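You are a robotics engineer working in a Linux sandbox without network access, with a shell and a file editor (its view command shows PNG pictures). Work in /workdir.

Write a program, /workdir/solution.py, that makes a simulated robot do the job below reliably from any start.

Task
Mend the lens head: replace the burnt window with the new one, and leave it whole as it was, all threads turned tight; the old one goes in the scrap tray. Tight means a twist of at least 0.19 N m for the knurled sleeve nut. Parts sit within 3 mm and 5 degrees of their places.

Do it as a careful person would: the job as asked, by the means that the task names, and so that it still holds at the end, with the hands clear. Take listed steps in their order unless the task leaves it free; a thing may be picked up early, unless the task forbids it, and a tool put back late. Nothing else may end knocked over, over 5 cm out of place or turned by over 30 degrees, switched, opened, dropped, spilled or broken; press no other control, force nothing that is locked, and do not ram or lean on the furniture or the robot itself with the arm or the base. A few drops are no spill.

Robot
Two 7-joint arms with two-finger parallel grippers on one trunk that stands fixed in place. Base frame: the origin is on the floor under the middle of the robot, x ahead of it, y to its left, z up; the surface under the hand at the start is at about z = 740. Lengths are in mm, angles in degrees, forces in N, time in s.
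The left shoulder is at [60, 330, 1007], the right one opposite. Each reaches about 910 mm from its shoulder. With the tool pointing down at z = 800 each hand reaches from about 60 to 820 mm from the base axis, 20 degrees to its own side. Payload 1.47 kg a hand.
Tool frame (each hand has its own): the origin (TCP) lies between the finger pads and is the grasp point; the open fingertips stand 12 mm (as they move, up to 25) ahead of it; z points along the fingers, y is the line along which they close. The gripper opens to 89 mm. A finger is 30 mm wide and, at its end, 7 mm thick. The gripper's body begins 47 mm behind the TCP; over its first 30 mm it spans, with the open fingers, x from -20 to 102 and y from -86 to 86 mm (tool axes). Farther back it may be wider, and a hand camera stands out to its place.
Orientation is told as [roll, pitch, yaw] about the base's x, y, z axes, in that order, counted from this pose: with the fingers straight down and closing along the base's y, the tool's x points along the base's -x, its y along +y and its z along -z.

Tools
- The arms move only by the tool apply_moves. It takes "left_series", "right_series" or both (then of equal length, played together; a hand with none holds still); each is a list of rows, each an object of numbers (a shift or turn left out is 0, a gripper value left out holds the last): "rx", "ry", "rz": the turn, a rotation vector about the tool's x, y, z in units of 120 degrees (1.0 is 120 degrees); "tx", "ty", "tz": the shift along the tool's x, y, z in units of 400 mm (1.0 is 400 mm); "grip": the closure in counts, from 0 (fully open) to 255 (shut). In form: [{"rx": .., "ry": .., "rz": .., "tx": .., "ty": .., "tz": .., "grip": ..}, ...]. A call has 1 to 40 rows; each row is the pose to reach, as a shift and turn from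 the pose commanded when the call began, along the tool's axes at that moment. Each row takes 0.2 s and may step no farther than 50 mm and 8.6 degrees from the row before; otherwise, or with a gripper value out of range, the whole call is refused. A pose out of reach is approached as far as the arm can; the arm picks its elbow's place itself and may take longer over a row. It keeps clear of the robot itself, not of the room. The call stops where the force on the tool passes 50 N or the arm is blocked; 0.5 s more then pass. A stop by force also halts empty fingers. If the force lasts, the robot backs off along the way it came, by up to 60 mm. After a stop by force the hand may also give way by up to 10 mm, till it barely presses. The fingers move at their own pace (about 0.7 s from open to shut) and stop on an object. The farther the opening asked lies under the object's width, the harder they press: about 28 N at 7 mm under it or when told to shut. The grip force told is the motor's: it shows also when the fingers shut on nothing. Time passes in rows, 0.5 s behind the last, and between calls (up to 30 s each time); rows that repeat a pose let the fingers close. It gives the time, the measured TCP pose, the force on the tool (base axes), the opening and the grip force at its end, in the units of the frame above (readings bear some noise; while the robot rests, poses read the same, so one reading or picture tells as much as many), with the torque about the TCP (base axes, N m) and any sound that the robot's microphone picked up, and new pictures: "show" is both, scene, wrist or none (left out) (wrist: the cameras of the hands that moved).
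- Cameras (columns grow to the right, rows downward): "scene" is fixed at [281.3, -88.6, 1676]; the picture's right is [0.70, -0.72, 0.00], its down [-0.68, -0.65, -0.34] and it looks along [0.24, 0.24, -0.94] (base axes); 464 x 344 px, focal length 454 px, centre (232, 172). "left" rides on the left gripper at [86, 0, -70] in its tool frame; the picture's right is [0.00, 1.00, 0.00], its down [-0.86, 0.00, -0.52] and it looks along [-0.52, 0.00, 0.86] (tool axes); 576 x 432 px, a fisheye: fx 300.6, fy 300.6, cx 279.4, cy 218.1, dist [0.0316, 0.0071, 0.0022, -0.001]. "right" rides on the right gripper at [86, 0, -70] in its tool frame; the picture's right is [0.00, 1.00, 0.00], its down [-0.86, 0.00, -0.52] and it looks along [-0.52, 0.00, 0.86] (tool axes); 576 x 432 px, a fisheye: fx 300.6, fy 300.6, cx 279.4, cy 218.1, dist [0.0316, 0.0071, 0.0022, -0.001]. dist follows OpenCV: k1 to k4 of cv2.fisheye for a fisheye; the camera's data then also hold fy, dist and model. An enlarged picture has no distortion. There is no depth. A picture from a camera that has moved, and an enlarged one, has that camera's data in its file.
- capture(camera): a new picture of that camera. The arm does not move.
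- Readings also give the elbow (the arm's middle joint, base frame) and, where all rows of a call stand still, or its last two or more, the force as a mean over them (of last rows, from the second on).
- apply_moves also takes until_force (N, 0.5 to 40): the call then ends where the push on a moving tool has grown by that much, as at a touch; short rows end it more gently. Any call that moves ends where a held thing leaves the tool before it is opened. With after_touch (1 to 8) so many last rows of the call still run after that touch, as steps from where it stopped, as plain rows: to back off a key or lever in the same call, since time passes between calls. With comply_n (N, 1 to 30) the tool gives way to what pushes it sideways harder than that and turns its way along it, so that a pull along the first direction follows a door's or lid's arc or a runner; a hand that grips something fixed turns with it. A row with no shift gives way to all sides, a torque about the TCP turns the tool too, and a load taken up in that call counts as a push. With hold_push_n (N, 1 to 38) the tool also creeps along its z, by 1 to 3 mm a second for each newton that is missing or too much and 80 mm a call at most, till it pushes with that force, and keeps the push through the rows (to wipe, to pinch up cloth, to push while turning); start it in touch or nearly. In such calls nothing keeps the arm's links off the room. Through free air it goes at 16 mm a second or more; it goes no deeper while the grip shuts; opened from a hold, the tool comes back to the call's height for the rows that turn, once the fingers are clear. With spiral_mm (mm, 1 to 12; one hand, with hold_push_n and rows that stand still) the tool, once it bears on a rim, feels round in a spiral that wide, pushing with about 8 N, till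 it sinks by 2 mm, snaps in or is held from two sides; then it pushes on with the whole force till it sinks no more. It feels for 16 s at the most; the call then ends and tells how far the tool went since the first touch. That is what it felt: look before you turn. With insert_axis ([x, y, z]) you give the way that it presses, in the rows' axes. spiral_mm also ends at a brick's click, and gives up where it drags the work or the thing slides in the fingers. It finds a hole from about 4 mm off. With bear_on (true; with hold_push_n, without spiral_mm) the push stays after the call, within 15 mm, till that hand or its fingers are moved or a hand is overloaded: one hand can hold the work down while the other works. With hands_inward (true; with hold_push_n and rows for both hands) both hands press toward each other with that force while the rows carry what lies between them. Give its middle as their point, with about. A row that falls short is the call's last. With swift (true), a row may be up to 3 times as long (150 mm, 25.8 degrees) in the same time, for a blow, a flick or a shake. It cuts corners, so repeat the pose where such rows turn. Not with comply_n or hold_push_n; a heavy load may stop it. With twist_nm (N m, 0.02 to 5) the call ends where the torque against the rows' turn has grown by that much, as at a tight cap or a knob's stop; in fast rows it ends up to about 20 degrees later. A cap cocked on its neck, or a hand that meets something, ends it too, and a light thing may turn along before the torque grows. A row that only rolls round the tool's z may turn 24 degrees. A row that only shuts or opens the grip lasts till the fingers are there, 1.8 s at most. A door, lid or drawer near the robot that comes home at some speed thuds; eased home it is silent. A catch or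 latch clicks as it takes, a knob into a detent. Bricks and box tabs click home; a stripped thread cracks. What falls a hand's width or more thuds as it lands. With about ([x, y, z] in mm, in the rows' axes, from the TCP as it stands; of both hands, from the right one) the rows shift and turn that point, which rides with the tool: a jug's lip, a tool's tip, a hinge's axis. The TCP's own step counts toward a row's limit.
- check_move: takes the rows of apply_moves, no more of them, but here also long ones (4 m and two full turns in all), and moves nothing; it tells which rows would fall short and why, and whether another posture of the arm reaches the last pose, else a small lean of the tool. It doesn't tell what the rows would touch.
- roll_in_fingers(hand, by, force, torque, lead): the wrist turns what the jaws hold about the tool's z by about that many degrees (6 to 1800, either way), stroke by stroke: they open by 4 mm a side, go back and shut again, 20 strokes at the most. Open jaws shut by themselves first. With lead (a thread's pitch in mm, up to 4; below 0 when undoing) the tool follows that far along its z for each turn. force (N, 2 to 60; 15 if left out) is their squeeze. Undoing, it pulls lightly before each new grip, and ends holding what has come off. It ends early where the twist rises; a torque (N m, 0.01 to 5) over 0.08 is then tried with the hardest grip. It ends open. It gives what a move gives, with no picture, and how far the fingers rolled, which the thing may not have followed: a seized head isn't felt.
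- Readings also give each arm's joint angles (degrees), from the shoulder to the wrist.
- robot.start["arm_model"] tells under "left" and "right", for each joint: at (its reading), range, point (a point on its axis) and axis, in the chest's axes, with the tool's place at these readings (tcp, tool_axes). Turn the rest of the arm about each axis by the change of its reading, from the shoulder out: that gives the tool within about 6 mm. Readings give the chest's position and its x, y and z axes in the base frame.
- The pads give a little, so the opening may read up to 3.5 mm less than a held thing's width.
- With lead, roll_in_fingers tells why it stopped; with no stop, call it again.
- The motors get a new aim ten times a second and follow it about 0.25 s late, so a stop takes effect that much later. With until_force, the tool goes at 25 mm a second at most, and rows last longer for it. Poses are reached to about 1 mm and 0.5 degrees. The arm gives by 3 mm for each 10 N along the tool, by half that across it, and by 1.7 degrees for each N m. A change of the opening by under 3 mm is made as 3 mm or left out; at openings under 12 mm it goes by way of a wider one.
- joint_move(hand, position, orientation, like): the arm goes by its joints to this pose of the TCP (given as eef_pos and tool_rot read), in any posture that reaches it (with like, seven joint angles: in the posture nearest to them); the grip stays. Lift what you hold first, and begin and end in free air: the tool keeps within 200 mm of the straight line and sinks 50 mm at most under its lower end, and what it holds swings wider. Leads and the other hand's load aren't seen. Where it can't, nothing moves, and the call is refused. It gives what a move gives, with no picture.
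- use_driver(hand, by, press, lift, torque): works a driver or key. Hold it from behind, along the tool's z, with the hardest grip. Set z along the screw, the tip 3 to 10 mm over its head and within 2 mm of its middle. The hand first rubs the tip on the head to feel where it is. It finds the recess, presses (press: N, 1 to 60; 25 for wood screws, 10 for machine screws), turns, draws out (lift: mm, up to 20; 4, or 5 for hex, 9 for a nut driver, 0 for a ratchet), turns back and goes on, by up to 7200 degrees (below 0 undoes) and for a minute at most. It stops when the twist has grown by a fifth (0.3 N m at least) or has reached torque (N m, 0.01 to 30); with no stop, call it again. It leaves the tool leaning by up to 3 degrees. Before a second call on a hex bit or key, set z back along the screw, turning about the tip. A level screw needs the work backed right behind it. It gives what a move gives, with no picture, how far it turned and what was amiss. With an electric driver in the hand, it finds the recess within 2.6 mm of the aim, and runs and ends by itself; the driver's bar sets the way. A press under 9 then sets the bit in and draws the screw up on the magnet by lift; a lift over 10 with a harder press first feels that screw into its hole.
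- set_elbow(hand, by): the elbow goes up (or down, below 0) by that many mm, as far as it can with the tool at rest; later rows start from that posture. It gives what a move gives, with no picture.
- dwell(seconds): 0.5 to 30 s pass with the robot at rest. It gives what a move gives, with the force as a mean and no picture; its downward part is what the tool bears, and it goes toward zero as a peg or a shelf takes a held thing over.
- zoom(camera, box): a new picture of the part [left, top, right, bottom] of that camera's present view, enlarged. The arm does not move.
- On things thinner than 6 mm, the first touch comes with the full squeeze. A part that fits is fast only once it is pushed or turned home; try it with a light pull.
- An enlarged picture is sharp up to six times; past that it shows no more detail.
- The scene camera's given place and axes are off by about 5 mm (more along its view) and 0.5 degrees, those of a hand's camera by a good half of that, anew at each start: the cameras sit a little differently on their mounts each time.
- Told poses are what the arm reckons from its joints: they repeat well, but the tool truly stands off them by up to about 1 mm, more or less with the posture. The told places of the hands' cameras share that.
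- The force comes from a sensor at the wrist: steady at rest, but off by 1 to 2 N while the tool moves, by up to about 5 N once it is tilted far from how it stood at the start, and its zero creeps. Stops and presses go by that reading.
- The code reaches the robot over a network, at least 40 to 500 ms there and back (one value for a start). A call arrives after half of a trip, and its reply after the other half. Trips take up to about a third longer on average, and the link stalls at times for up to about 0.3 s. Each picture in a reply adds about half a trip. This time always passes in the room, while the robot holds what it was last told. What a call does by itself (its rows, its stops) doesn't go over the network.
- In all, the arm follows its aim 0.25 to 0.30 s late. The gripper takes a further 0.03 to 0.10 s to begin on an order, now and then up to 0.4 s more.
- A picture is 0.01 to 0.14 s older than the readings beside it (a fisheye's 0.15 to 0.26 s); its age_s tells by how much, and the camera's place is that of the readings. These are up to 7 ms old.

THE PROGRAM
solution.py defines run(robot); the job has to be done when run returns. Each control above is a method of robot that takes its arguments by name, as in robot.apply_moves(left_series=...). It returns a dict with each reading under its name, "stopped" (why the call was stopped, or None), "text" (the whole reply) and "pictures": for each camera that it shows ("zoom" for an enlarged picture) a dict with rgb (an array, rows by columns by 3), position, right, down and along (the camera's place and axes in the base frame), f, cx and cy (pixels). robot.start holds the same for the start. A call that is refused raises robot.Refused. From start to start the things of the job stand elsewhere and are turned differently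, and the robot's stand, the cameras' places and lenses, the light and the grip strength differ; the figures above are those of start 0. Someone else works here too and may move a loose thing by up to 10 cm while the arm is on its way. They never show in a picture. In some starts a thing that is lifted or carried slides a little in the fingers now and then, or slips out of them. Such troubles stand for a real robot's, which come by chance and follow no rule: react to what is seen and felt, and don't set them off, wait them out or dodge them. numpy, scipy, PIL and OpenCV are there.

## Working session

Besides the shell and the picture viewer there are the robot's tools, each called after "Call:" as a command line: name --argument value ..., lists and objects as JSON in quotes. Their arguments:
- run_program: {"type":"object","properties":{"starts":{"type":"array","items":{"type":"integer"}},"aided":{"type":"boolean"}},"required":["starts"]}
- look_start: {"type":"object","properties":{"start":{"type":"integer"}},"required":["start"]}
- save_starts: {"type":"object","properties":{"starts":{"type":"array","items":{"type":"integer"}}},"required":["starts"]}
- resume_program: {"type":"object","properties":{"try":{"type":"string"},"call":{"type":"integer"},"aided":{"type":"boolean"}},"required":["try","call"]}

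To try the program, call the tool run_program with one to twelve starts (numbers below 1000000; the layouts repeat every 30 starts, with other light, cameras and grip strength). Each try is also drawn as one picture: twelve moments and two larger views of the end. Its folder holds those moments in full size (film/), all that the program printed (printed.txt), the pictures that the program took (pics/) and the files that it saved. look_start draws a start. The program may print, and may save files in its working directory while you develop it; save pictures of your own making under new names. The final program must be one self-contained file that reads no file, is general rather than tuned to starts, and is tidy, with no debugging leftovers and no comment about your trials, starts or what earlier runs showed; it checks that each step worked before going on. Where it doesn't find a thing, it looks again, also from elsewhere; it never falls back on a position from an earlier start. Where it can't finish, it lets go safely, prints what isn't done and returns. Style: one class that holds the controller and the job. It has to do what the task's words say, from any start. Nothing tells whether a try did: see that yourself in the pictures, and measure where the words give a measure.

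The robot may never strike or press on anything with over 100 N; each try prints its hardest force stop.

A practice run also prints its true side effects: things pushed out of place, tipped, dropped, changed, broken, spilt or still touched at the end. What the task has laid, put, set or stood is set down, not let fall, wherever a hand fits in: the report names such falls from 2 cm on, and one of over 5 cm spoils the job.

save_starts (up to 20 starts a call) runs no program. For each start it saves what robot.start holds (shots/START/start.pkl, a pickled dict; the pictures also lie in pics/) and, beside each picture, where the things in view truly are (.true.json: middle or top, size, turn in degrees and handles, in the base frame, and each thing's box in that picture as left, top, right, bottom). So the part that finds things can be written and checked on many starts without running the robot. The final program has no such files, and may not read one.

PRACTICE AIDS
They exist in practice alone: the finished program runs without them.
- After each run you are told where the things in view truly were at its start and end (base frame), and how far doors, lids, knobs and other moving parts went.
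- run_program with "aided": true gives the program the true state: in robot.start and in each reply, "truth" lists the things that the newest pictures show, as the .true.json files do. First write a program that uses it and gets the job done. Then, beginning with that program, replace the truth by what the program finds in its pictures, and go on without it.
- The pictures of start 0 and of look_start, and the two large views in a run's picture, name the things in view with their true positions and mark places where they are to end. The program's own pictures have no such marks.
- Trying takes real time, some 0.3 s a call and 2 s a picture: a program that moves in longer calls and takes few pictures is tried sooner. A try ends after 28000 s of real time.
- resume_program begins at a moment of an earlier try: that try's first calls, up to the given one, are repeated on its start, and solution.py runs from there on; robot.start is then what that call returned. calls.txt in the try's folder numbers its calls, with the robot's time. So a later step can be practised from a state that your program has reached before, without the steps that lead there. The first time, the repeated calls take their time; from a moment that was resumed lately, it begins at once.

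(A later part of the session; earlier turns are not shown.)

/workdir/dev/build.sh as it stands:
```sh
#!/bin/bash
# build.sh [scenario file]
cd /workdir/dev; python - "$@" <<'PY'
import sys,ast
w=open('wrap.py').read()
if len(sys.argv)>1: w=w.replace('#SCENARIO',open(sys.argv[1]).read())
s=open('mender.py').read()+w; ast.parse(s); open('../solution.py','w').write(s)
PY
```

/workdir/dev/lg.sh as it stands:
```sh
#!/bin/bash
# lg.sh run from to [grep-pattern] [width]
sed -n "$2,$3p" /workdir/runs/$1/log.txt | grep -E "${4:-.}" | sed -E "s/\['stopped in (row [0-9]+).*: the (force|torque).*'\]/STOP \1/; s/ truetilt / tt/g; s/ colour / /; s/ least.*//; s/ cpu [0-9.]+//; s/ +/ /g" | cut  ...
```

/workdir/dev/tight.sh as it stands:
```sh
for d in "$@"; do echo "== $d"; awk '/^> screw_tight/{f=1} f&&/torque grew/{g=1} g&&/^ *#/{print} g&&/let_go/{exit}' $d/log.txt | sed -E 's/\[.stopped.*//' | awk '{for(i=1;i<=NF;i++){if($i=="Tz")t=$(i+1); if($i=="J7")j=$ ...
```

```bash
cd /workdir; for f in runs/*/log.txt; do if ! grep -q SCEN $(dirname $f)/solution.py 2>/dev/null; then :; fi; grep -H "left the tool" $f | grep "#" | sed -E 's/runs\///; s/\/log.txt: */ /; s/F \[.*gap/gap/; s/J7.*stopped in (row [0-9]+)[^]]*\]/\1/' | cut -c1-200; done; grep -l "on the floor" -r runs/*/printed.txt 2>/dev/null | head
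```

```text
014_start5 #57 102.3 r 7  [300.2, 29.1, 827.0] [0.0, 0.0, -30.0] gap 0.0 row 7 nut [302  30 777] t0
014_start5 #234 337.5 r 3  [317.7, -76.7, 818.4] [0.0, -0.1, -44.8] gap 0.0 row 3 nozzle [309 -70 770] t179
014_start7 #215 393.1 r 5  [387.6, -262.3, 875.8] [-0.2, 0.2, -135.6] gap 30.1 row 5 burnt [ 417 -316  761] t0
015_start10 #105 185.8 l 13  [519.4, 206.4, 875.9] [-0.1, 0.3, 84.8] gap 0.0 row 7 burnt [538 179 761] t0
015_start11 #132 191.6 r 4  [485.7, -205.5, 790.0] [-0.2, -0.1, -34.9] gap 29.2 row 4 
015_start12 #55 91.1 r 7  [452.5, -50.1, 827.5] [-0.1, -0.3, -30.1] gap 0.0 row 7 nut [452 -50 777] t0
015_start12 #77 118.1 r 8  [496.1, -127.9, 887.7] [0.4, 0.1, -59.8] gap 4.0 row 7 ring [ 491 -116  774] t116; nozzle [ 479 -131  766] t116
015_start16 #165 330.8 r 6  [520.8, -186.6, 876.0] [0.0, 0.0, -4.8] gap 19.2 row 6 new [ 518 -189  761] t0
018_start12 #166 240.2 r 6  [470.4, -171.7, 861.0] [-0.2, -0.1, -44.7] gap 0.0 row 4 ring [ 466 -169  761] t0
018_start16 #310 538.3 r 7  [329.2, -260.6, 876.8] [-0.2, -24.9, -140.9] gap 0.0 row 5 nozzle [ 325 -263  758] t180
018_start40 #174 253.4 r 8  [409.1, -14.2, 941.3] [0.0, -0.1, -30.0] gap 0.0 row 8 nut [435  48 779] t90
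018_start45 #319 465.2 r 8  [408.6, -24.5, 916.0] [0.0, 0.2, -44.9] gap 0.0 row 6 nut [397 -35 777] t0
019_start12 #140 207.0 l 5  [580.3, 227.3, 878.7] [-0.1, -0.1, 25.2] gap 0.0 row 5 burnt [569 232 765] t0
019_start12 #189 270.8 r 6  [488.9, -140.1, 877.0] [0.2, 0.0, -45.3] gap 0.0 row 5 ring [ 485 -142  761] t0; nozzle [ 489 -136  785] t11
019_start45 #175 290.1 r 6  [503.6, -153.0, 863.0] [0.3, 0.0, -30.1] gap 0.0 row 5 new [ 496 -155  761] t0
020_start66 #247 438.2 r 8  [452.3, -51.3, 905.8] [-0.1, 0.1, -35.1] gap 0.0 row 6 nut [454 -51 777] t0
020_start66 #283 500.1 r 8  [472.4, -107.8, 897.4] [-0.1, 0.3, -29.9] gap 0.0 row 5 nut [ 474 -110  777] t0
020_start69 #133 199.6 r 6  [506.5, -238.7, 877.6] [-0.3, -0.3, -60.0] gap 0.0 row 6 new [ 518 -220  761] t0
020_start71 #55 102.8 r 7  [408.8, -69.2, 831.6] [-0.1, -0.3, -29.9] gap 0.0 row 6 nut [409 -66 777] t0
021_start75 #182 327.3 r 5  [512.6, -76.3, 877.9] [-0.2, 0.0, -85.4] gap 10.3 row 5 new [528 -75 777] t0
021_start79 #131 194.8 r 15  [416.2, -163.2, 878.5] [-0.2, 0.0, -60.1] gap 0.0 row 10 new [ 418 -205  761] t0
021_start79 #304 420.3 r 7  [297.3, 33.4, 884.9] [0.0, -0.1, -59.9] gap 0.0 row 6 nozzle [293  31 770] t0
021_start91 #201 283.1 r 6  [383.9, 146.2, 885.2] [-0.1, 0.0, 144.1] gap 0.0 row 6 new [400 135 761] t180
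021_start91 #335 438.0 r 6  [405.6, -55.3, 896.1] [-0.1, 65.0, -127.2] gap 0.0 row 6 ring [418 -37 770] t31; nozzle [ 391 -128  767] t117
021_start91 #479 610.3 r 8  [371.1, 112.9, 882.8] [0.2, 0.1, -59.7] gap 0.0 row 5 nut [369 107 777] t0
021_start92 #54 99.1 r 7  [353.3, -68.2, 871.4] [0.1, 0.2, -30.1] gap 0.0 row 4 nut [355 -68 777] t0
023_start120 #182 330.3 r 8  [407.8, 3.0, 937.5] [0.1, 0.2, -30.2] gap 0.0 row 7 nut [408   2 777] t0
023_start125 #203 334.1 r 8  [306.5, 28.2, 906.2] [0.3, 0.0, -45.1] gap 0.0 row 6 nut [306  29 777] t0
023_start125 #242 399.2 r 8  [307.7, 31.2, 932.5] [0.0, -0.3, -30.1] gap 0.0 row 7 nut [296  19 777] t0
023_start127 #108 168.2 l 2  [516.9, -119.1, 877.1] [-0.1, 0.4, 54.9] gap 0.0 row 2 burnt [ 517 -119  834] t0
023_start127 #133 204.9 l 2  [517.1, -118.9, 877.2] [-0.3, 0.2, 85.3] gap 19.1 row 2 burnt [ 518 -114  838] t12
023_start127 #224 329.0 r 5  [476.1, -35.1, 878.8] [0.1, 0.0, -81.8] gap 0.0 row 5 burnt [447 -17 773] t45
023_start91 #59 99.0 r 7  [354.6, 30.5, 828.7] [0.1, 0.1, -30.0] gap 0.0 row 6 nut [354  30 777] t0
023_start91 #335 442.7 r 12  [467.5, 31.3, 903.2] [-0.1, -0.2, -30.0] gap 17.3 row 12 nozzle [468  31 868] t0
023_start91 #338 445.6 r 9  [417.3, -17.2, 902.5] [-0.2, -0.2, -43.2] gap 0.0 row 4 new [406  -4 770] t130; ring [383 -35 768] t133; nozzle [379 -68 769] t105
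023_start91 #468 622.7 r 5  [477.5, -191.2, 883.2] [0.2, 0.3, -95.1] gap 18.7 row 5 new [ 487 -147  772] t113
023_start91 #521 699.4 r 12  [412.2, -100.8, 885.1] [-0.1, 32.9, -160.0] gap 0.0 row 6 new [ 441 -132  763] t175
023_start91 #574 776.3 r 5  [483.5, -193.2, 884.8] [0.2, 0.4, -95.9] gap 10.5 row 5 new [ 484 -196  773] t90
023_start91 #662 884.5 r 6  [353.7, -6.3, 878.4] [-0.1, 0.0, -50.3] gap 0.0 row 6 new [339 -22 761] t0
024_start133 #97 173.3 r 5  [518.9, -17.3, 945.9] [0.3, -0.2, -30.2] gap 0.0 row 4 ring [518 -21 847] t0; nozzle [519 -21 868] t0
024_start133 #267 468.9 r 6  [473.2, -92.5, 899.5] [-0.1, -0.1, 58.2] gap 0.0 row 6 ring [477 -91 771] t33
025_start137 #175 247.1 r 4  [381.9, -39.6, 829.2] [0.0, 0.2, -44.7] gap 0.0 row 4 nozzle [398  23 766] t116
025_start137 #286 420.1 r 7  [354.0, 165.5, 883.4] [-0.1, -0.3, -29.8] gap 0.0 row 5 nut [355 165 777] t0
025_start153 #134 227.7 r 14  [409.9, -20.6, 877.0] [0.0, -0.3, -29.7] gap 0.0 row 11 new [401 -56 761] t0
025_start155 #78 126.4 r 8  [335.0, -38.0, 890.7] [0.2, -0.1, -52.6] gap 0.0 row 6 ring [356 -13 771] t35; nozzle [375   1 794] t29
025_start160 #109 185.3 l 6  [516.0, 79.4, 949.8] [0.1, 0.0, 69.8] gap 16.0 row 6 burnt [517  80 834] t0
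036_start163 #317 498.6 r 7  [417.7, -86.4, 858.6] [0.3, -24.9, -6.4] gap 0.0 row 4 nozzle [429 -87 767] t117
036_start377 #154 246.0 r 6  [389.5, -42.5, 866.3] [0.1, 0.0, -30.0] gap 0.0 row 4 ring [392 -43 761] t0; nozzle [392 -43 782] t0
043_start150 #108 169.0 l 2  [517.0, 30.0, 880.8] [-0.4, -0.1, 55.0] gap 11.0 row 2 burnt [517  30 834] t0
043_start150 #162 244.2 r 6  [574.6, -102.1, 879.2] [0.1, 0.0, -59.9] gap 5.3 row 6 new [ 559 -107  761] t0
043_start159 #109 172.8 l 13  [571.7, 159.5, 879.2] [0.1, 0.1, 55.4] gap 0.0 row 9 burnt [563 133 761] t0
043_start161 #160 240.5 r 6  [409.3, -168.1, 892.1] [-0.1, -0.1, -30.1] gap 0.0 row 6 ring [ 299 -316  755] t26; nozzle [ 406 -172  770] t0
043_start197 #57 108.4 r 8  [354.1, 48.5, 890.3] [-0.2, -0.1, -30.0] gap 0.0 row 4 nut [355  49 777] t0
043_start439 #137 248.7 r 15  [417.1, -296.1, 875.8] [-0.2, -0.1, -29.9] gap 0.0 row 4 new [ 417 -333  761] t0
```

```bash
cd /workdir; cp dev/mender.py dev/mender_v10.py; dev/build.sh
```

```text
(no output)
```

Call:
run_program --starts '[198,199,210,211,212,213,214,215,216,219,220,221]' --aided true

```text
start 198: the program ran to its end; ended at 495 s after 249 calls; force stops 0; side effects: none; picture: runs/044_start198/film.png
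truly, at the start (base frame, mm): new window middle [398.0, -198.0, 761.0], turned -174.0 degrees; copper nozzle middle [417.0, 30.0, 868.0], turned -90.0 degrees; knurled sleeve nut middle [417.0, 30.0, 840.0], turned -90.0 degrees; scrap tray top [427.0, 275.0, 756.0], turned -90.0 degrees; scrap tray middle [427.0, 275.0, 766.0], turned -90.0 degrees; lens head middle [417.0, 30.0, 791.0], turned -90.0 degrees; teal kit board middle [382.0, 30.0, 746.0], turned -90.0 degrees; lens head leaflet middle [632.0, -5.0, 873.0], turned -91.0 degrees
truly, at the end (base frame, mm): copper nozzle middle [417.0, 30.0, 868.0], turned -91.0 degrees; knurled sleeve nut middle [417.0, 30.0, 840.0], turned -124.0 degrees; burnt window middle [429.0, 273.0, 765.0], turned -90.0 degrees; scrap tray top [427.0, 275.0, 756.0], turned -90.0 degrees; scrap tray middle [427.0, 275.0, 766.0], turned -90.0 degrees; blue t-shirt middle [593.0, -471.0, 786.0], its own corners (two of the hem, then the upper outer ends) [[636.0, -373.0, 742.0], [618.0, -405.0, 741.0], [554.0, -374.0, 771.0], [568.0, -375.0, 744.0]], the middle of its top edge [572.0, -529.0, 819.0], 12% lying open
Taking stock again: the sleeve nut is not where it was
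The lens head is mended.

start 199: the program ran to its end; ended at 376 s after 233 calls; force stops 0; side effects: none; picture: runs/044_start199/film.png
truly, at the start (base frame, mm): new window middle [418.0, -367.0, 761.0], turned 93.0 degrees; copper nozzle middle [417.0, -70.0, 868.0], turned -90.0 degrees; knurled sleeve nut middle [417.0, -70.0, 840.0], turned -90.0 degrees; scrap tray top [427.0, 175.0, 756.0], turned -90.0 degrees; scrap tray middle [427.0, 175.0, 766.0], turned -90.0 degrees; lens head middle [417.0, -70.0, 791.0], turned -90.0 degrees; teal kit board middle [382.0, -70.0, 746.0], turned -90.0 degrees; lens head leaflet middle [696.0, -98.0, 873.0], turned -98.0 degrees; blue t-shirt middle [594.0, -571.0, 786.0], its own corners (two of the hem, then the upper outer ends) [[636.0, -473.0, 742.0], [618.0, -505.0, 741.0], [554.0, -474.0, 771.0], [568.0, -475.0, 744.0]], the middle of its top edge [572.0, -629.0, 819.0], 12% lying open
truly, at the end (base frame, mm): copper nozzle middle [417.0, -70.0, 868.0], turned -111.0 degrees; knurled sleeve nut middle [417.0, -70.0, 840.0], turned -68.0 degrees; burnt window middle [427.0, 174.0, 765.0], turned -110.0 degrees; scrap tray top [427.0, 175.0, 756.0], turned -90.0 degrees; scrap tray middle [427.0, 175.0, 766.0], turned -90.0 degrees; blue t-shirt middle [594.0, -571.0, 786.0], its own corners (two of the hem, then the upper outer ends) [[636.0, -473.0, 742.0], [618.0, -505.0, 741.0], [554.0, -474.0, 771.0], [568.0, -475.0, 744.0]], the middle of its top edge [572.0, -629.0, 819.0], 12% lying open; lens head middle [417.0, -70.0, 791.0], turned -90.0 degrees; teal kit board middle [382.0, -70.0, 746.0], turned -90.0 degrees
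The lens head is mended.

start 210: the program ran to its end; ended at 504 s after 337 calls; force stops 0; side effects: none; picture: runs/044_start210/film.png
truly, at the start (base frame, mm): new window middle [574.0, -103.0, 761.0], turned -99.0 degrees; copper nozzle middle [517.0, 30.0, 868.0], turned -90.0 degrees; knurled sleeve nut middle [517.0, 30.0, 840.0], turned -90.0 degrees; scrap tray top [527.0, 275.0, 756.0], turned -90.0 degrees; lens head middle [517.0, 30.0, 791.0], turned -90.0 degrees; teal kit board middle [482.0, 30.0, 746.0], turned -90.0 degrees; scrap tray middle [527.0, 275.0, 766.0], turned -90.0 degrees
truly, at the end (base frame, mm): copper nozzle middle [516.0, 30.0, 868.0], turned -151.0 degrees; knurled sleeve nut middle [517.0, 30.0, 840.0], turned -48.0 degrees; burnt window middle [529.0, 275.0, 765.0], turned -90.0 degrees; scrap tray top [527.0, 275.0, 756.0], turned -90.0 degrees; scrap tray middle [527.0, 275.0, 766.0], turned -90.0 degrees
Taking stock again: the right hand was stopped: stopped in row 8 (right hand): the held thing left the tool; t
Taking stock again: the right hand was stopped: stopped in row 6 (right hand): the held thing left the tool; t
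The lens head is mended.

start 211: the program ran to its end; ended at 528 s after 291 calls; force stops 0; side effects: none; picture: runs/044_start211/film.png
truly, at the start (base frame, mm): new window middle [482.0, -236.0, 761.0], turned 150.0 degrees; copper nozzle middle [467.0, 30.0, 868.0], turned -90.0 degrees; knurled sleeve nut middle [467.0, 30.0, 840.0], turned -90.0 degrees; scrap tray top [477.0, 275.0, 756.0], turned -90.0 degrees; lens head middle [467.0, 30.0, 791.0], turned -90.0 degrees; teal kit board middle [432.0, 30.0, 746.0], turned -90.0 degrees; scrap tray middle [477.0, 275.0, 766.0], turned -90.0 degrees
truly, at the end (base frame, mm): copper nozzle middle [466.0, 29.0, 868.0], turned -89.0 degrees; knurled sleeve nut middle [467.0, 30.0, 840.0], turned -81.0 degrees; burnt window middle [479.0, 273.0, 765.0], turned -95.0 degrees; scrap tray top [477.0, 275.0, 756.0], turned -90.0 degrees; scrap tray middle [477.0, 275.0, 766.0], turned -90.0 degrees; blue t-shirt middle [643.0, -471.0, 786.0], its own corners (two of the hem, then the upper outer ends) [[686.0, -373.0, 742.0], [668.0, -405.0, 741.0], [604.0, -374.0, 771.0], [618.0, -375.0, 744.0]], the middle of its top edge [622.0, -529.0, 819.0], 12% lying open
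Taking stock again: the right hand was stopped: stopped in row 2 (right hand): the held thing left the tool; t
Taking stock again: the left hand was stopped: stopped in row 10 (left hand): the held thing left the tool; th
The lens head is mended.

start 212: the program ran to its end; ended at 375 s after 239 calls; force stops 0; side effects: none; picture: runs/044_start212/film.png
truly, at the start (base frame, mm): new window middle [523.0, -318.0, 761.0], turned 60.0 degrees; copper nozzle middle [467.0, -70.0, 868.0], turned -90.0 degrees; knurled sleeve nut middle [467.0, -70.0, 840.0], turned -90.0 degrees; scrap tray top [477.0, 175.0, 756.0], turned -90.0 degrees; lens head middle [467.0, -70.0, 791.0], turned -90.0 degrees; teal kit board middle [432.0, -70.0, 746.0], turned -90.0 degrees; scrap tray middle [477.0, 175.0, 766.0], turned -90.0 degrees; lens head leaflet middle [715.0, -119.0, 873.0], turned -80.0 degrees
truly, at the end (base frame, mm): air ring middle [468.0, -70.0, 847.0], turned -120.0 degrees; copper nozzle middle [468.0, -70.0, 868.0], turned -120.0 degrees; knurled sleeve nut middle [467.0, -70.0, 840.0], turned -47.0 degrees; burnt window middle [478.0, 174.0, 765.0], turned -90.0 degrees; scrap tray top [477.0, 175.0, 756.0], turned -90.0 degrees; scrap tray middle [477.0, 175.0, 766.0], turned -90.0 degrees; lens head middle [467.0, -70.0, 791.0], turned -90.0 degrees
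The lens head is mended.

start 213: the program ran to its end; ended at 388 s after 236 calls; force stops 0; side effects: none; picture: runs/044_start213/film.png
truly, at the start (base frame, mm): new window middle [382.0, -245.0, 761.0], turned 125.0 degrees; copper nozzle middle [417.0, 30.0, 868.0], turned -90.0 degrees; knurled sleeve nut middle [417.0, 30.0, 840.0], turned -90.0 degrees; scrap tray top [427.0, 275.0, 756.0], turned -90.0 degrees; lens head middle [417.0, 30.0, 791.0], turned -90.0 degrees; teal kit board middle [382.0, 30.0, 746.0], turned -90.0 degrees; scrap tray middle [427.0, 275.0, 766.0], turned -90.0 degrees; lens head leaflet middle [713.0, 37.0, 873.0], turned -73.0 degrees
truly, at the end (base frame, mm): copper nozzle middle [417.0, 30.0, 868.0], turned -89.0 degrees; knurled sleeve nut middle [416.0, 30.0, 840.0], turned -67.0 degrees; burnt window middle [427.0, 272.0, 765.0], turned -90.0 degrees; scrap tray top [427.0, 275.0, 756.0], turned -90.0 degrees; scrap tray middle [427.0, 275.0, 766.0], turned -90.0 degrees; blue t-shirt middle [593.0, -471.0, 786.0], its own corners (two of the hem, then the upper outer ends) [[636.0, -373.0, 742.0], [618.0, -405.0, 741.0], [554.0, -374.0, 771.0], [568.0, -375.0, 744.0]], the middle of its top edge [572.0, -529.0, 819.0], 12% lying open
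The lens head is mended.

start 214: the program ran to its end; ended at 332 s after 225 calls; force stops 0; side effects: none; picture: runs/044_start214/film.png
truly, at the start (base frame, mm): new window middle [412.0, -224.0, 761.0], turned 103.0 degrees; copper nozzle middle [467.0, 30.0, 868.0], turned -90.0 degrees; knurled sleeve nut middle [467.0, 30.0, 840.0], turned -90.0 degrees; scrap tray top [477.0, 275.0, 756.0], turned -90.0 degrees; lens head middle [467.0, 30.0, 791.0], turned -90.0 degrees; teal kit board middle [432.0, 30.0, 746.0], turned -90.0 degrees; scrap tray middle [477.0, 275.0, 766.0], turned -90.0 degrees; lens head leaflet middle [712.0, 5.0, 873.0], turned -103.0 degrees; blue t-shirt middle [643.0, -471.0, 786.0], its own corners (two of the hem, then the upper outer ends) [[686.0, -373.0, 742.0], [668.0, -405.0, 741.0], [604.0, -374.0, 771.0], [618.0, -375.0, 744.0]], the middle of its top edge [622.0, -529.0, 819.0], 12% lying open
truly, at the end (base frame, mm): copper nozzle middle [467.0, 30.0, 868.0], turned -89.0 degrees; knurled sleeve nut middle [467.0, 30.0, 840.0], turned -50.0 degrees; burnt window middle [477.0, 274.0, 765.0], turned -90.0 degrees; scrap tray top [477.0, 275.0, 756.0], turned -90.0 degrees; scrap tray middle [477.0, 275.0, 766.0], turned -90.0 degrees; blue t-shirt middle [643.0, -471.0, 786.0], its own corners (two of the hem, then the upper outer ends) [[686.0, -373.0, 742.0], [668.0, -405.0, 741.0], [604.0, -374.0, 771.0], [618.0, -375.0, 744.0]], the middle of its top edge [622.0, -529.0, 819.0], 12% lying open
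The lens head is mended.

start 215: the program ran to its end; ended at 346 s after 232 calls; force stops 0; side effects: none; picture: runs/044_start215/film.png
truly, at the start (base frame, mm): new window middle [373.0, -126.0, 761.0], turned -142.0 degrees; copper nozzle middle [417.0, 30.0, 868.0], turned -90.0 degrees; knurled sleeve nut middle [417.0, 30.0, 840.0], turned -90.0 degrees; scrap tray top [427.0, 275.0, 756.0], turned -90.0 degrees; scrap tray middle [427.0, 275.0, 766.0], turned -90.0 degrees; lens head middle [417.0, 30.0, 791.0], turned -90.0 degrees; teal kit board middle [382.0, 30.0, 746.0], turned -90.0 degrees; lens head leaflet middle [654.0, 32.0, 873.0], turned -100.0 degrees
truly, at the end (base frame, mm): copper nozzle middle [417.0, 30.0, 868.0], turned -110.0 degrees; knurled sleeve nut middle [417.0, 30.0, 840.0], turned -69.0 degrees; burnt window middle [427.0, 273.0, 765.0], turned -89.0 degrees; scrap tray top [427.0, 275.0, 756.0], turned -90.0 degrees; scrap tray middle [427.0, 275.0, 766.0], turned -90.0 degrees; blue t-shirt middle [593.0, -471.0, 786.0], its own corners (two of the hem, then the upper outer ends) [[636.0, -373.0, 742.0], [617.0, -405.0, 741.0], [553.0, -374.0, 771.0], [567.0, -375.0, 744.0]], the middle of its top edge [572.0, -530.0, 819.0], 12% lying open
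The lens head is mended.

start 216: the program ran to its end; ended at 344 s after 228 calls; force stops 0; side effects: none; picture: runs/044_start216/film.png
truly, at the start (base frame, mm): new window middle [641.0, -246.0, 761.0], turned 45.0 degrees; copper nozzle middle [567.0, -20.0, 868.0], turned -90.0 degrees; knurled sleeve nut middle [567.0, -20.0, 840.0], turned -90.0 degrees; scrap tray top [577.0, 225.0, 756.0], turned -90.0 degrees; lens head middle [567.0, -20.0, 791.0], turned -90.0 degrees; teal kit board middle [532.0, -20.0, 746.0], turned -90.0 degrees; scrap tray middle [577.0, 225.0, 766.0], turned -90.0 degrees
truly, at the end (base frame, mm): copper nozzle middle [567.0, -21.0, 868.0], turned -91.0 degrees; knurled sleeve nut middle [567.0, -20.0, 840.0], turned -43.0 degrees; burnt window middle [579.0, 222.0, 765.0], turned -88.0 degrees; scrap tray top [577.0, 225.0, 756.0], turned -90.0 degrees; scrap tray middle [577.0, 225.0, 766.0], turned -90.0 degrees
The lens head is mended.

start 219: the program ran to its end; ended at 350 s after 236 calls; force stops 0; side effects: none; picture: runs/044_start219/film.png
truly, at the start (base frame, mm): new window middle [508.0, -240.0, 761.0], turned -125.0 degrees; copper nozzle middle [567.0, -20.0, 868.0], turned -90.0 degrees; knurled sleeve nut middle [567.0, -20.0, 840.0], turned -90.0 degrees; scrap tray top [577.0, 225.0, 756.0], turned -90.0 degrees; scrap tray middle [577.0, 225.0, 766.0], turned -90.0 degrees; lens head middle [567.0, -20.0, 791.0], turned -90.0 degrees; teal kit board middle [532.0, -20.0, 746.0], turned -90.0 degrees
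truly, at the end (base frame, mm): copper nozzle middle [567.0, -21.0, 868.0], turned -90.0 degrees; knurled sleeve nut middle [567.0, -20.0, 840.0], turned -38.0 degrees; burnt window middle [578.0, 223.0, 765.0], turned -90.0 degrees; scrap tray top [577.0, 225.0, 756.0], turned -90.0 degrees; scrap tray middle [577.0, 225.0, 766.0], turned -90.0 degrees
The lens head is mended.

start 220: the program ran to its end; ended at 586 s after 342 calls; force stops 0; side effects: none; picture: runs/044_start220/film.png
truly, at the start (base frame, mm): new window middle [493.0, -86.0, 761.0], turned 121.0 degrees; copper nozzle middle [517.0, 80.0, 868.0], turned -90.0 degrees; knurled sleeve nut middle [517.0, 80.0, 840.0], turned -90.0 degrees; scrap tray top [527.0, 325.0, 756.0], turned -90.0 degrees; lens head middle [517.0, 80.0, 791.0], turned -90.0 degrees; teal kit board middle [482.0, 80.0, 746.0], turned -90.0 degrees; scrap tray middle [527.0, 325.0, 766.0], turned -90.0 degrees; lens head leaflet middle [777.0, 21.0, 873.0], turned -87.0 degrees
truly, at the end (base frame, mm): air ring middle [518.0, 79.0, 847.0], turned -90.0 degrees; copper nozzle middle [518.0, 79.0, 868.0], turned -90.0 degrees; knurled sleeve nut middle [517.0, 80.0, 840.0], turned -71.0 degrees; burnt window middle [528.0, 325.0, 765.0], turned 53.0 degrees; scrap tray top [527.0, 325.0, 756.0], turned -90.0 degrees; scrap tray middle [527.0, 325.0, 766.0], turned -90.0 degrees
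Taking stock again: the left hand was stopped: stopped in row 6 (left hand): the held thing left the tool; the
Taking stock again: the right hand finds no way to take the burnt window
The lens head is mended.

start 221: the program ran to its end; ended at 383 s after 231 calls; force stops 0; side effects: none; picture: runs/044_start221/film.png
truly, at the start (base frame, mm): new window middle [487.0, -205.0, 761.0], turned 18.0 degrees; copper nozzle middle [517.0, -70.0, 868.0], turned -90.0 degrees; knurled sleeve nut middle [517.0, -70.0, 840.0], turned -90.0 degrees; scrap tray top [527.0, 175.0, 756.0], turned -90.0 degrees; scrap tray middle [527.0, 175.0, 766.0], turned -90.0 degrees; lens head middle [517.0, -70.0, 791.0], turned -90.0 degrees; teal kit board middle [482.0, -70.0, 746.0], turned -90.0 degrees
truly, at the end (base frame, mm): copper nozzle middle [517.0, -70.0, 868.0], turned -90.0 degrees; knurled sleeve nut middle [517.0, -70.0, 840.0], turned -46.0 degrees; burnt window middle [528.0, 174.0, 765.0], turned -89.0 degrees; scrap tray top [527.0, 175.0, 756.0], turned -90.0 degrees; scrap tray middle [527.0, 175.0, 766.0], turned -90.0 degrees
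The lens head is mended.
```

```bash
cd /workdir; sh dev/tight.sh runs/043_* runs/044_* 2>&1 | cut -c1-150; grep -n "PRINT" runs/044_start220/log.txt | cut -c1-150; n=$(grep -n "finds no way" runs/044_start220/log.txt | head -1 | cut -d: -f1); sh dev/lg.sh 044_start220 $((n-22)) $((n)) . 210
```

```text
== runs/043_start108
-0.16@76.7 0.22@78.0 0.24@79.9 0.28@81.8 0.3@83.8 
== runs/043_start109
-0.13@83.5 0.23@84.6 0.26@86.6 0.28@88.5 0.3@90.6 0.31@92.6 
== runs/043_start150
-0.2@78.0 0.21@79.1 0.22@80.9 0.26@82.8 0.26@84.8 0.3@86.5 
== runs/043_start159
-0.15@75.6 0.22@76.7 0.23@78.6 0.25@80.6 0.29@82.2 0.31@84.2 
== runs/043_start161

== runs/043_start162
-0.22@77.9 0.22@78.9 0.24@80.9 0.25@82.9 0.3@84.5 
== runs/043_start193
-0.21@80.8 0.21@81.8 0.23@83.7 0.26@85.6 0.31@87.5 
== runs/043_start194
-0.21@82.2 0.2@83.3 0.23@85.2 0.26@87.1 0.29@89.3 0.3@91.1 
== runs/043_start195
-0.22@80.3 0.19@81.4 0.24@83.2 0.23@84.9 0.25@86.8 0.29@88.5 
== runs/043_start196
-0.18@79.6 0.21@80.7 0.23@82.4 0.24@84.3 0.28@85.9 0.3@87.7 0.33@89.7 
== runs/043_start197
-0.21@83.0 0.21@84.2 0.23@86.1 0.26@87.9 0.3@89.6 
== runs/043_start439
-0.22@80.5 0.34@81.4 
== runs/044_start198
-0.23@81.5 0.22@82.8 0.24@84.6 0.25@86.7 0.26@88.6 0.32@90.4 
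== runs/044_start199
-0.16@79.9 0.19@81.0 0.22@83.0 0.23@85.0 0.24@87.0 0.3@89.0 
== runs/044_start210
-0.04@79.2 0.3@80.5 
== runs/044_start211
-0.22@79.3 0.2@80.3 0.21@82.4 0.25@84.2 0.26@86.1 0.27@87.9 0.17@90.0 0.11@91.9 0.08@93.6 0.32@95.3 
== runs/044_start212
-0.22@84.6 0.23@85.4 0.25@87.1 0.28@88.9 0.3@90.6 
== runs/044_start213
-0.2@80.2 0.22@81.3 0.24@83.4 0.24@85.1 0.29@87.2 
== runs/044_start214
-0.2@79.9 0.23@80.9 0.26@82.5 0.29@84.3 0.3@86.1 
== runs/044_start215
-0.23@82.5 0.27@83.5 0.29@85.5 0.32@87.3 
== runs/044_start216
-0.21@79.5 0.22@80.6 0.24@82.4 0.27@84.2 0.29@86.2 0.31@88.3 
== runs/044_start219
-0.19@76.0 0.23@77.1 0.24@78.9 0.27@80.8 0.29@82.9 0.34@84.6 
== runs/044_start220
-0.17@78.9 0.22@80.0 0.25@81.8 0.28@83.8 0.3@85.5 
== runs/044_start221
-0.16@88.7 0.18@90.1 0.2@91.9 0.22@93.6 0.24@95.5 0.27@97.3 0.29@99.1 
192:PRINT Taking stock again: the left hand was stopped: stopped in row 6 (left hand): the held thing left the tool; the commanded pose is now the mea
399:PRINT Taking stock again: the right hand finds no way to take the burnt window
719:  PRINT The lens head is mended.
 < make_room = right
 > put_by (<burnt [ 405. -106.7 756.6] tilt 20.2 hd 81 m 0.68 err [-0.4 -3.4 4.6] tt0>)
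 > make_room (<burnt [ 405. -106.7 756.6] tilt 20.2 hd 81 m 0.68 err [-0.4 -3.4 4.6] tt0>)
 < reaches (right, [407.2 -93.6 784.4], R(yaw -99 pitch 0.0)) = True
 < plan_grasp (right, <burnt [ 405. -106.7 756.6] tilt 20.2 hd 81 m 0.68 err [-0.4 -3.4 4.6] tt0>) = grasp(yaw -99 pitch 0->20 end False depth 12 open 57 cost 6)
 < reaches (right, [407.2 -93.6 784.4], R(yaw -99 pitch 0.0)) = True
 < plan_grasp (right, <burnt [ 405. -106.7 756.6] tilt 20.2 hd 81 m 0.68 err [-0.4 -3.4 4.6] tt0>) = grasp(yaw -99 pitch 0->20 end False depth 12 open 57 cost 6)
 < reaches (right, [407.2 -93.6 784.4], R(yaw -99 pitch 0.0)) = True
 < plan_grasp (right, <burnt [ 405. -106.7 756.6] tilt 20.2 hd 81 m 0.68 err [-0.4 -3.4 4.6] tt0>) = grasp(yaw -99 pitch 0->20 end False depth 12 open 57 cost 6)
 < make_room = right
 > pick (right, <burnt [ 405. -106.7 756.6] tilt 20.2 hd 81 m 0.68 err [-0.4 -3.4 4.6] tt0>)
 > line_up (right, <burnt [ 405. -106.7 756.6] tilt 20.2 hd 81 m 0.68 err [-0.4 -3.4 4.6] tt0>)
 < reaches (right, [407.2 -93.6 784.4], R(yaw -99 pitch 0.0)) = True
 < plan_grasp (right, <burnt [ 405. -106.7 756.6] tilt 20.2 hd 81 m 0.68 err [-0.4 -3.4 4.6] tt0>) = grasp(yaw -99 pitch 0->20 end False depth 12 open 57 cost 6)
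 #189 317.6 r 3 [403.8, -108.7, 877.7] [-0.8, 65.1, -100.6] F [-1.3, 0.4, 0.5] Tz -0.16 gap 55.9 J7 -147.4 el 1302 
 #190 320.5 r 10 [408.1, -93.1, 877.5] [0.1, -0.1, -99.3] F [-0.1, -0.2, -0.1] Tz 0.0 gap 55.9 J7 -47.7 el 1302 
 #191 321.8 r 3 [407.0, -93.8, 823.8] [0.1, -0.1, -99.3] F [-0.2, -0.1, 0.1] Tz 0.0 gap 55.9 J7 -42.8 el 1295 
 > behold (right, <burnt [ 405. -106.7 756.6] tilt 20.2 hd 81 m 0.68 err [-0.4 -3.4 4.6] tt0>, ())
 recognise view37 <burnt [ 405. -108.7 745.7] tilt 19.3 hd 78 m 0.58 err [-0.3 -5.6 -6.3] tt0> True
 recognise view38 <burnt [ 403.3 -105. 744.9] tilt 11.2 hd 34 m 0.63 err [-1.1 -4. -7.1] tt0> True
 < behold = <burnt [ 403.3 -105. 748.9] tilt 11.2 hd 34 m 0.63 err [-1.1 -4. -3.1] tt0>
 < plan_grasp (right, <burnt [ 403.3 -105. 748.9] tilt 11.2 hd 34 m 0.63 err [-1.1 -4. -3.1] tt0>) = None
PRINT Taking stock again: the right hand finds no way to take the burnt window
```

Call:
run_program --starts '[222,223,224,225,226,228,240,241,242,243,244,245]' --aided true

```text
start 222: the program ran to its end; ended at 350 s after 231 calls; force stops 0; side effects: none; picture: runs/045_start222/film.png
truly, at the start (base frame, mm): new window middle [506.0, -263.0, 761.0], turned -161.0 degrees; copper nozzle middle [567.0, -20.0, 868.0], turned -90.0 degrees; knurled sleeve nut middle [567.0, -20.0, 840.0], turned -90.0 degrees; scrap tray top [577.0, 225.0, 756.0], turned -90.0 degrees; lens head middle [567.0, -20.0, 791.0], turned -90.0 degrees; teal kit board middle [532.0, -20.0, 746.0], turned -90.0 degrees; scrap tray middle [577.0, 225.0, 766.0], turned -90.0 degrees
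truly, at the end (base frame, mm): copper nozzle middle [567.0, -20.0, 868.0], turned -91.0 degrees; knurled sleeve nut middle [567.0, -20.0, 840.0], turned -43.0 degrees; burnt window middle [578.0, 224.0, 765.0], turned -89.0 degrees; scrap tray top [577.0, 225.0, 756.0], turned -90.0 degrees; scrap tray middle [577.0, 225.0, 766.0], turned -90.0 degrees
The lens head is mended.

start 223: the program ran to its end; ended at 357 s after 226 calls; force stops 0; side effects: none; picture: runs/045_start223/film.png
truly, at the start (base frame, mm): new window middle [435.0, -159.0, 761.0], turned -77.0 degrees; copper nozzle middle [517.0, -20.0, 868.0], turned -90.0 degrees; knurled sleeve nut middle [517.0, -20.0, 840.0], turned -90.0 degrees; scrap tray top [527.0, 225.0, 756.0], turned -90.0 degrees; lens head middle [517.0, -20.0, 791.0], turned -90.0 degrees; scrap tray middle [527.0, 225.0, 766.0], turned -90.0 degrees; teal kit board middle [482.0, -20.0, 746.0], turned -90.0 degrees; lens head leaflet middle [766.0, 3.0, 873.0], turned -97.0 degrees
truly, at the end (base frame, mm): copper nozzle middle [517.0, -20.0, 868.0], turned -70.0 degrees; knurled sleeve nut middle [517.0, -20.0, 840.0], turned -38.0 degrees; burnt window middle [528.0, 223.0, 765.0], turned -89.0 degrees; scrap tray top [527.0, 225.0, 756.0], turned -90.0 degrees; scrap tray middle [527.0, 225.0, 766.0], turned -90.0 degrees
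The lens head is mended.

start 224: the program ran to its end; ended at 391 s after 240 calls; force stops 0; side effects: none; picture: runs/045_start224/film.png
truly, at the start (base frame, mm): new window middle [412.0, -381.0, 761.0], turned -46.0 degrees; copper nozzle middle [467.0, -120.0, 868.0], turned -90.0 degrees; knurled sleeve nut middle [467.0, -120.0, 840.0], turned -90.0 degrees; scrap tray top [477.0, 125.0, 756.0], turned -90.0 degrees; scrap tray middle [477.0, 125.0, 766.0], turned -90.0 degrees; lens head middle [467.0, -120.0, 791.0], turned -90.0 degrees; teal kit board middle [432.0, -120.0, 746.0], turned -90.0 degrees
truly, at the end (base frame, mm): air ring middle [467.0, -121.0, 847.0], turned -110.0 degrees; copper nozzle middle [467.0, -121.0, 868.0], turned -110.0 degrees; knurled sleeve nut middle [467.0, -120.0, 840.0], turned -51.0 degrees; burnt window middle [478.0, 124.0, 765.0], turned -91.0 degrees; scrap tray top [477.0, 125.0, 756.0], turned -90.0 degrees; lens head middle [467.0, -120.0, 791.0], turned -90.0 degrees; scrap tray middle [477.0, 125.0, 766.0], turned -90.0 degrees; teal kit board middle [432.0, -120.0, 746.0], turned -90.0 degrees
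The lens head is mended.

start 225: the program ran to its end; ended at 491 s after 296 calls; force stops 0; side effects: none; picture: runs/045_start225/film.png
truly, at the start (base frame, mm): new window middle [491.0, -226.0, 761.0], turned 12.0 degrees; copper nozzle middle [517.0, -20.0, 868.0], turned -90.0 degrees; knurled sleeve nut middle [517.0, -20.0, 840.0], turned -90.0 degrees; scrap tray top [527.0, 225.0, 756.0], turned -90.0 degrees; lens head middle [517.0, -20.0, 791.0], turned -90.0 degrees; teal kit board middle [482.0, -20.0, 746.0], turned -90.0 degrees; scrap tray middle [527.0, 225.0, 766.0], turned -90.0 degrees
truly, at the end (base frame, mm): new window middle [518.0, -20.0, 834.0], turned -43.0 degrees; air ring middle [518.0, -20.0, 847.0], turned -120.0 degrees; copper nozzle middle [518.0, -20.0, 868.0], turned -120.0 degrees; knurled sleeve nut middle [517.0, -20.0, 840.0], turned -59.0 degrees; burnt window middle [528.0, 224.0, 765.0], turned -100.0 degrees; scrap tray top [527.0, 225.0, 756.0], turned -90.0 degrees; scrap tray middle [527.0, 225.0, 766.0], turned -90.0 degrees
Taking stock again: the new window is not where it was
The lens head is mended.

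start 226: the program ran to its end; ended at 376 s after 235 calls; force stops 0; side effects: none; picture: runs/045_start226/film.png
truly, at the start (base frame, mm): new window middle [522.0, -188.0, 761.0], turned -95.0 degrees; copper nozzle middle [517.0, -70.0, 868.0], turned -90.0 degrees; knurled sleeve nut middle [517.0, -70.0, 840.0], turned -90.0 degrees; scrap tray top [527.0, 175.0, 756.0], turned -90.0 degrees; scrap tray middle [527.0, 175.0, 766.0], turned -90.0 degrees; lens head middle [517.0, -70.0, 791.0], turned -90.0 degrees; teal kit board middle [482.0, -70.0, 746.0], turned -90.0 degrees
truly, at the end (base frame, mm): copper nozzle middle [517.0, -71.0, 868.0], turned -99.0 degrees; knurled sleeve nut middle [517.0, -70.0, 840.0], turned -39.0 degrees; burnt window middle [529.0, 173.0, 765.0], turned -89.0 degrees; scrap tray top [527.0, 175.0, 756.0], turned -90.0 degrees; scrap tray middle [527.0, 175.0, 766.0], turned -90.0 degrees
The lens head is mended.

start 228: the program ran to its end; ended at 387 s after 256 calls; force stops 0; side effects: none; picture: runs/045_start228/film.png
truly, at the start (base frame, mm): new window middle [398.0, -198.0, 761.0], turned -174.0 degrees; copper nozzle middle [417.0, 30.0, 868.0], turned -90.0 degrees; knurled sleeve nut middle [417.0, 30.0, 840.0], turned -90.0 degrees; scrap tray top [427.0, 275.0, 756.0], turned -90.0 degrees; scrap tray middle [427.0, 275.0, 766.0], turned -90.0 degrees; lens head leaflet middle [632.0, -5.0, 873.0], turned -91.0 degrees; lens head middle [417.0, 30.0, 791.0], turned -90.0 degrees; teal kit board middle [382.0, 30.0, 746.0], turned -90.0 degrees
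truly, at the end (base frame, mm): copper nozzle middle [418.0, 30.0, 868.0], turned -120.0 degrees; knurled sleeve nut middle [417.0, 30.0, 840.0], turned -90.0 degrees; burnt window middle [427.0, 273.0, 765.0], turned -87.0 degrees; scrap tray top [427.0, 275.0, 756.0], turned -90.0 degrees; scrap tray middle [427.0, 275.0, 766.0], turned -90.0 degrees; blue t-shirt middle [593.0, -471.0, 786.0], its own corners (two of the hem, then the upper outer ends) [[636.0, -373.0, 742.0], [617.0, -405.0, 741.0], [553.0, -374.0, 771.0], [567.0, -375.0, 744.0]], the middle of its top edge [572.0, -530.0, 819.0], 12% lying open
Taking stock again: the new window is not where it was
The lens head is mended.

start 240: the program ran to its end; ended at 362 s after 232 calls; force stops 0; side effects: none; picture: runs/045_start240/film.png
truly, at the start (base frame, mm): new window middle [574.0, -103.0, 761.0], turned -99.0 degrees; copper nozzle middle [517.0, 30.0, 868.0], turned -90.0 degrees; knurled sleeve nut middle [517.0, 30.0, 840.0], turned -90.0 degrees; scrap tray top [527.0, 275.0, 756.0], turned -90.0 degrees; scrap tray middle [527.0, 275.0, 766.0], turned -90.0 degrees; lens head middle [517.0, 30.0, 791.0], turned -90.0 degrees; teal kit board middle [482.0, 30.0, 746.0], turned -90.0 degrees
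truly, at the end (base frame, mm): copper nozzle middle [518.0, 30.0, 868.0], turned -90.0 degrees; knurled sleeve nut middle [517.0, 30.0, 840.0], turned -44.0 degrees; burnt window middle [528.0, 274.0, 765.0], turned -110.0 degrees; scrap tray top [527.0, 275.0, 756.0], turned -90.0 degrees; scrap tray middle [527.0, 275.0, 766.0], turned -90.0 degrees
The lens head is mended.

start 241: the program ran to its end; ended at 597 s after 402 calls; force stops 0; side effects: none; picture: runs/045_start241/film.png
truly, at the start (base frame, mm): new window middle [482.0, -236.0, 761.0], turned 150.0 degrees; copper nozzle middle [467.0, 30.0, 868.0], turned -90.0 degrees; knurled sleeve nut middle [467.0, 30.0, 840.0], turned -90.0 degrees; scrap tray top [477.0, 275.0, 756.0], turned -90.0 degrees; scrap tray middle [477.0, 275.0, 766.0], turned -90.0 degrees; lens head middle [467.0, 30.0, 791.0], turned -90.0 degrees; teal kit board middle [432.0, 30.0, 746.0], turned -90.0 degrees
truly, at the end (base frame, mm): air ring middle [467.0, 30.0, 847.0], turned -92.0 degrees; copper nozzle middle [467.0, 30.0, 868.0], turned -92.0 degrees; knurled sleeve nut middle [466.0, 30.0, 840.0], turned -99.0 degrees; burnt window middle [477.0, 277.0, 765.0], turned -34.0 degrees; scrap tray top [477.0, 278.0, 756.0], turned -90.0 degrees; scrap tray middle [477.0, 278.0, 766.0], turned -90.0 degrees; blue t-shirt middle [643.0, -471.0, 786.0], its own corners (two of the hem, then the upper outer ends) [[686.0, -373.0, 742.0], [668.0, -405.0, 741.0], [604.0, -374.0, 771.0], [618.0, -375.0, 744.0]], the middle of its top edge [622.0, -529.0, 819.0], 12% lying open
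Taking stock again: something is in the way where the part was to go
Taking stock again: the left hand was stopped: stopped in row 7 (left hand): the held thing left the tool; the
Taking stock again: the burnt window is not where it was
The lens head is mended.

start 242: the program ran to its end; ended at 389 s after 238 calls; force stops 0; side effects: none; picture: runs/045_start242/film.png
truly, at the start (base frame, mm): new window middle [523.0, -318.0, 761.0], turned 60.0 degrees; copper nozzle middle [467.0, -70.0, 868.0], turned -90.0 degrees; knurled sleeve nut middle [467.0, -70.0, 840.0], turned -90.0 degrees; scrap tray top [477.0, 175.0, 756.0], turned -90.0 degrees; lens head middle [467.0, -70.0, 791.0], turned -90.0 degrees; scrap tray middle [477.0, 175.0, 766.0], turned -90.0 degrees; teal kit board middle [432.0, -70.0, 746.0], turned -90.0 degrees; lens head leaflet middle [715.0, -119.0, 873.0], turned -80.0 degrees
truly, at the end (base frame, mm): air ring middle [467.0, -70.0, 847.0], turned -102.0 degrees; copper nozzle middle [467.0, -70.0, 868.0], turned -102.0 degrees; knurled sleeve nut middle [468.0, -70.0, 840.0], turned -51.0 degrees; burnt window middle [478.0, 173.0, 765.0], turned -90.0 degrees; scrap tray top [477.0, 175.0, 756.0], turned -90.0 degrees; scrap tray middle [477.0, 175.0, 766.0], turned -90.0 degrees; lens head middle [468.0, -70.0, 791.0], turned -90.0 degrees
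The lens head is mended.

start 243: the program ran to its end; ended at 453 s after 231 calls; force stops 0; side effects: none; picture: runs/045_start243/film.png
truly, at the start (base frame, mm): new window middle [382.0, -245.0, 761.0], turned 125.0 degrees; copper nozzle middle [417.0, 30.0, 868.0], turned -90.0 degrees; knurled sleeve nut middle [417.0, 30.0, 840.0], turned -90.0 degrees; scrap tray top [427.0, 275.0, 756.0], turned -90.0 degrees; lens head middle [417.0, 30.0, 791.0], turned -90.0 degrees; teal kit board middle [382.0, 30.0, 746.0], turned -90.0 degrees; scrap tray middle [427.0, 275.0, 766.0], turned -90.0 degrees; lens head leaflet middle [713.0, 37.0, 873.0], turned -73.0 degrees; blue t-shirt middle [593.0, -471.0, 786.0], its own corners (two of the hem, then the upper outer ends) [[636.0, -373.0, 742.0], [618.0, -405.0, 741.0], [554.0, -374.0, 771.0], [568.0, -375.0, 744.0]], the middle of its top edge [572.0, -529.0, 819.0], 12% lying open
truly, at the end (base frame, mm): copper nozzle middle [417.0, 30.0, 868.0], turned -108.0 degrees; knurled sleeve nut middle [417.0, 31.0, 840.0], turned -68.0 degrees; burnt window middle [428.0, 274.0, 765.0], turned -90.0 degrees; scrap tray top [427.0, 275.0, 756.0], turned -90.0 degrees; scrap tray middle [427.0, 275.0, 766.0], turned -90.0 degrees; blue t-shirt middle [593.0, -471.0, 786.0], its own corners (two of the hem, then the upper outer ends) [[636.0, -373.0, 742.0], [618.0, -405.0, 741.0], [554.0, -374.0, 771.0], [568.0, -375.0, 744.0]], the middle of its top edge [572.0, -529.0, 819.0], 12% lying open
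The lens head is mended.

start 244: the program ran to its end; ended at 361 s after 230 calls; force stops 0; side effects: none; picture: runs/045_start244/film.png
truly, at the start (base frame, mm): new window middle [412.0, -224.0, 761.0], turned 103.0 degrees; copper nozzle middle [467.0, 30.0, 868.0], turned -90.0 degrees; knurled sleeve nut middle [467.0, 30.0, 840.0], turned -90.0 degrees; scrap tray top [477.0, 275.0, 756.0], turned -90.0 degrees; lens head middle [467.0, 30.0, 791.0], turned -90.0 degrees; scrap tray middle [477.0, 275.0, 766.0], turned -90.0 degrees; teal kit board middle [432.0, 30.0, 746.0], turned -90.0 degrees; lens head leaflet middle [712.0, 5.0, 873.0], turned -103.0 degrees
truly, at the end (base frame, mm): copper nozzle middle [467.0, 30.0, 868.0], turned -110.0 degrees; knurled sleeve nut middle [467.0, 30.0, 840.0], turned -68.0 degrees; burnt window middle [478.0, 274.0, 765.0], turned -89.0 degrees; scrap tray top [477.0, 275.0, 756.0], turned -90.0 degrees; scrap tray middle [477.0, 275.0, 766.0], turned -90.0 degrees; blue t-shirt middle [643.0, -471.0, 786.0], its own corners (two of the hem, then the upper outer ends) [[686.0, -373.0, 742.0], [668.0, -405.0, 741.0], [604.0, -374.0, 771.0], [618.0, -375.0, 744.0]], the middle of its top edge [622.0, -529.0, 819.0], 12% lying open
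The lens head is mended.

start 245: the program ran to its end; ended at 497 s after 291 calls; force stops 0; side effects: none; picture: runs/045_start245/film.png
truly, at the start (base frame, mm): new window middle [373.0, -126.0, 761.0], turned -142.0 degrees; copper nozzle middle [417.0, 30.0, 868.0], turned -90.0 degrees; knurled sleeve nut middle [417.0, 30.0, 840.0], turned -90.0 degrees; scrap tray top [427.0, 275.0, 756.0], turned -90.0 degrees; lens head middle [417.0, 30.0, 791.0], turned -90.0 degrees; teal kit board middle [382.0, 30.0, 746.0], turned -90.0 degrees; scrap tray middle [427.0, 275.0, 766.0], turned -90.0 degrees; lens head leaflet middle [654.0, 32.0, 873.0], turned -100.0 degrees
truly, at the end (base frame, mm): copper nozzle middle [417.0, 30.0, 868.0], turned -110.0 degrees; knurled sleeve nut middle [417.0, 30.0, 840.0], turned 131.0 degrees; burnt window middle [427.0, 275.0, 765.0], turned -104.0 degrees; scrap tray top [427.0, 275.0, 756.0], turned -90.0 degrees; scrap tray middle [427.0, 275.0, 766.0], turned -90.0 degrees; blue t-shirt middle [593.0, -471.0, 786.0], its own corners (two of the hem, then the upper outer ends) [[636.0, -373.0, 742.0], [618.0, -405.0, 741.0], [554.0, -374.0, 771.0], [568.0, -375.0, 744.0]], the middle of its top edge [572.0, -529.0, 819.0], 12% lying open
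Taking stock again: the right hand was stopped: stopped in row 4 (right hand): the held thing left the tool; t
Taking stock again: the right hand was stopped: stopped in row 5 (right hand): the held thing left the tool; t
The lens head is mended.
```

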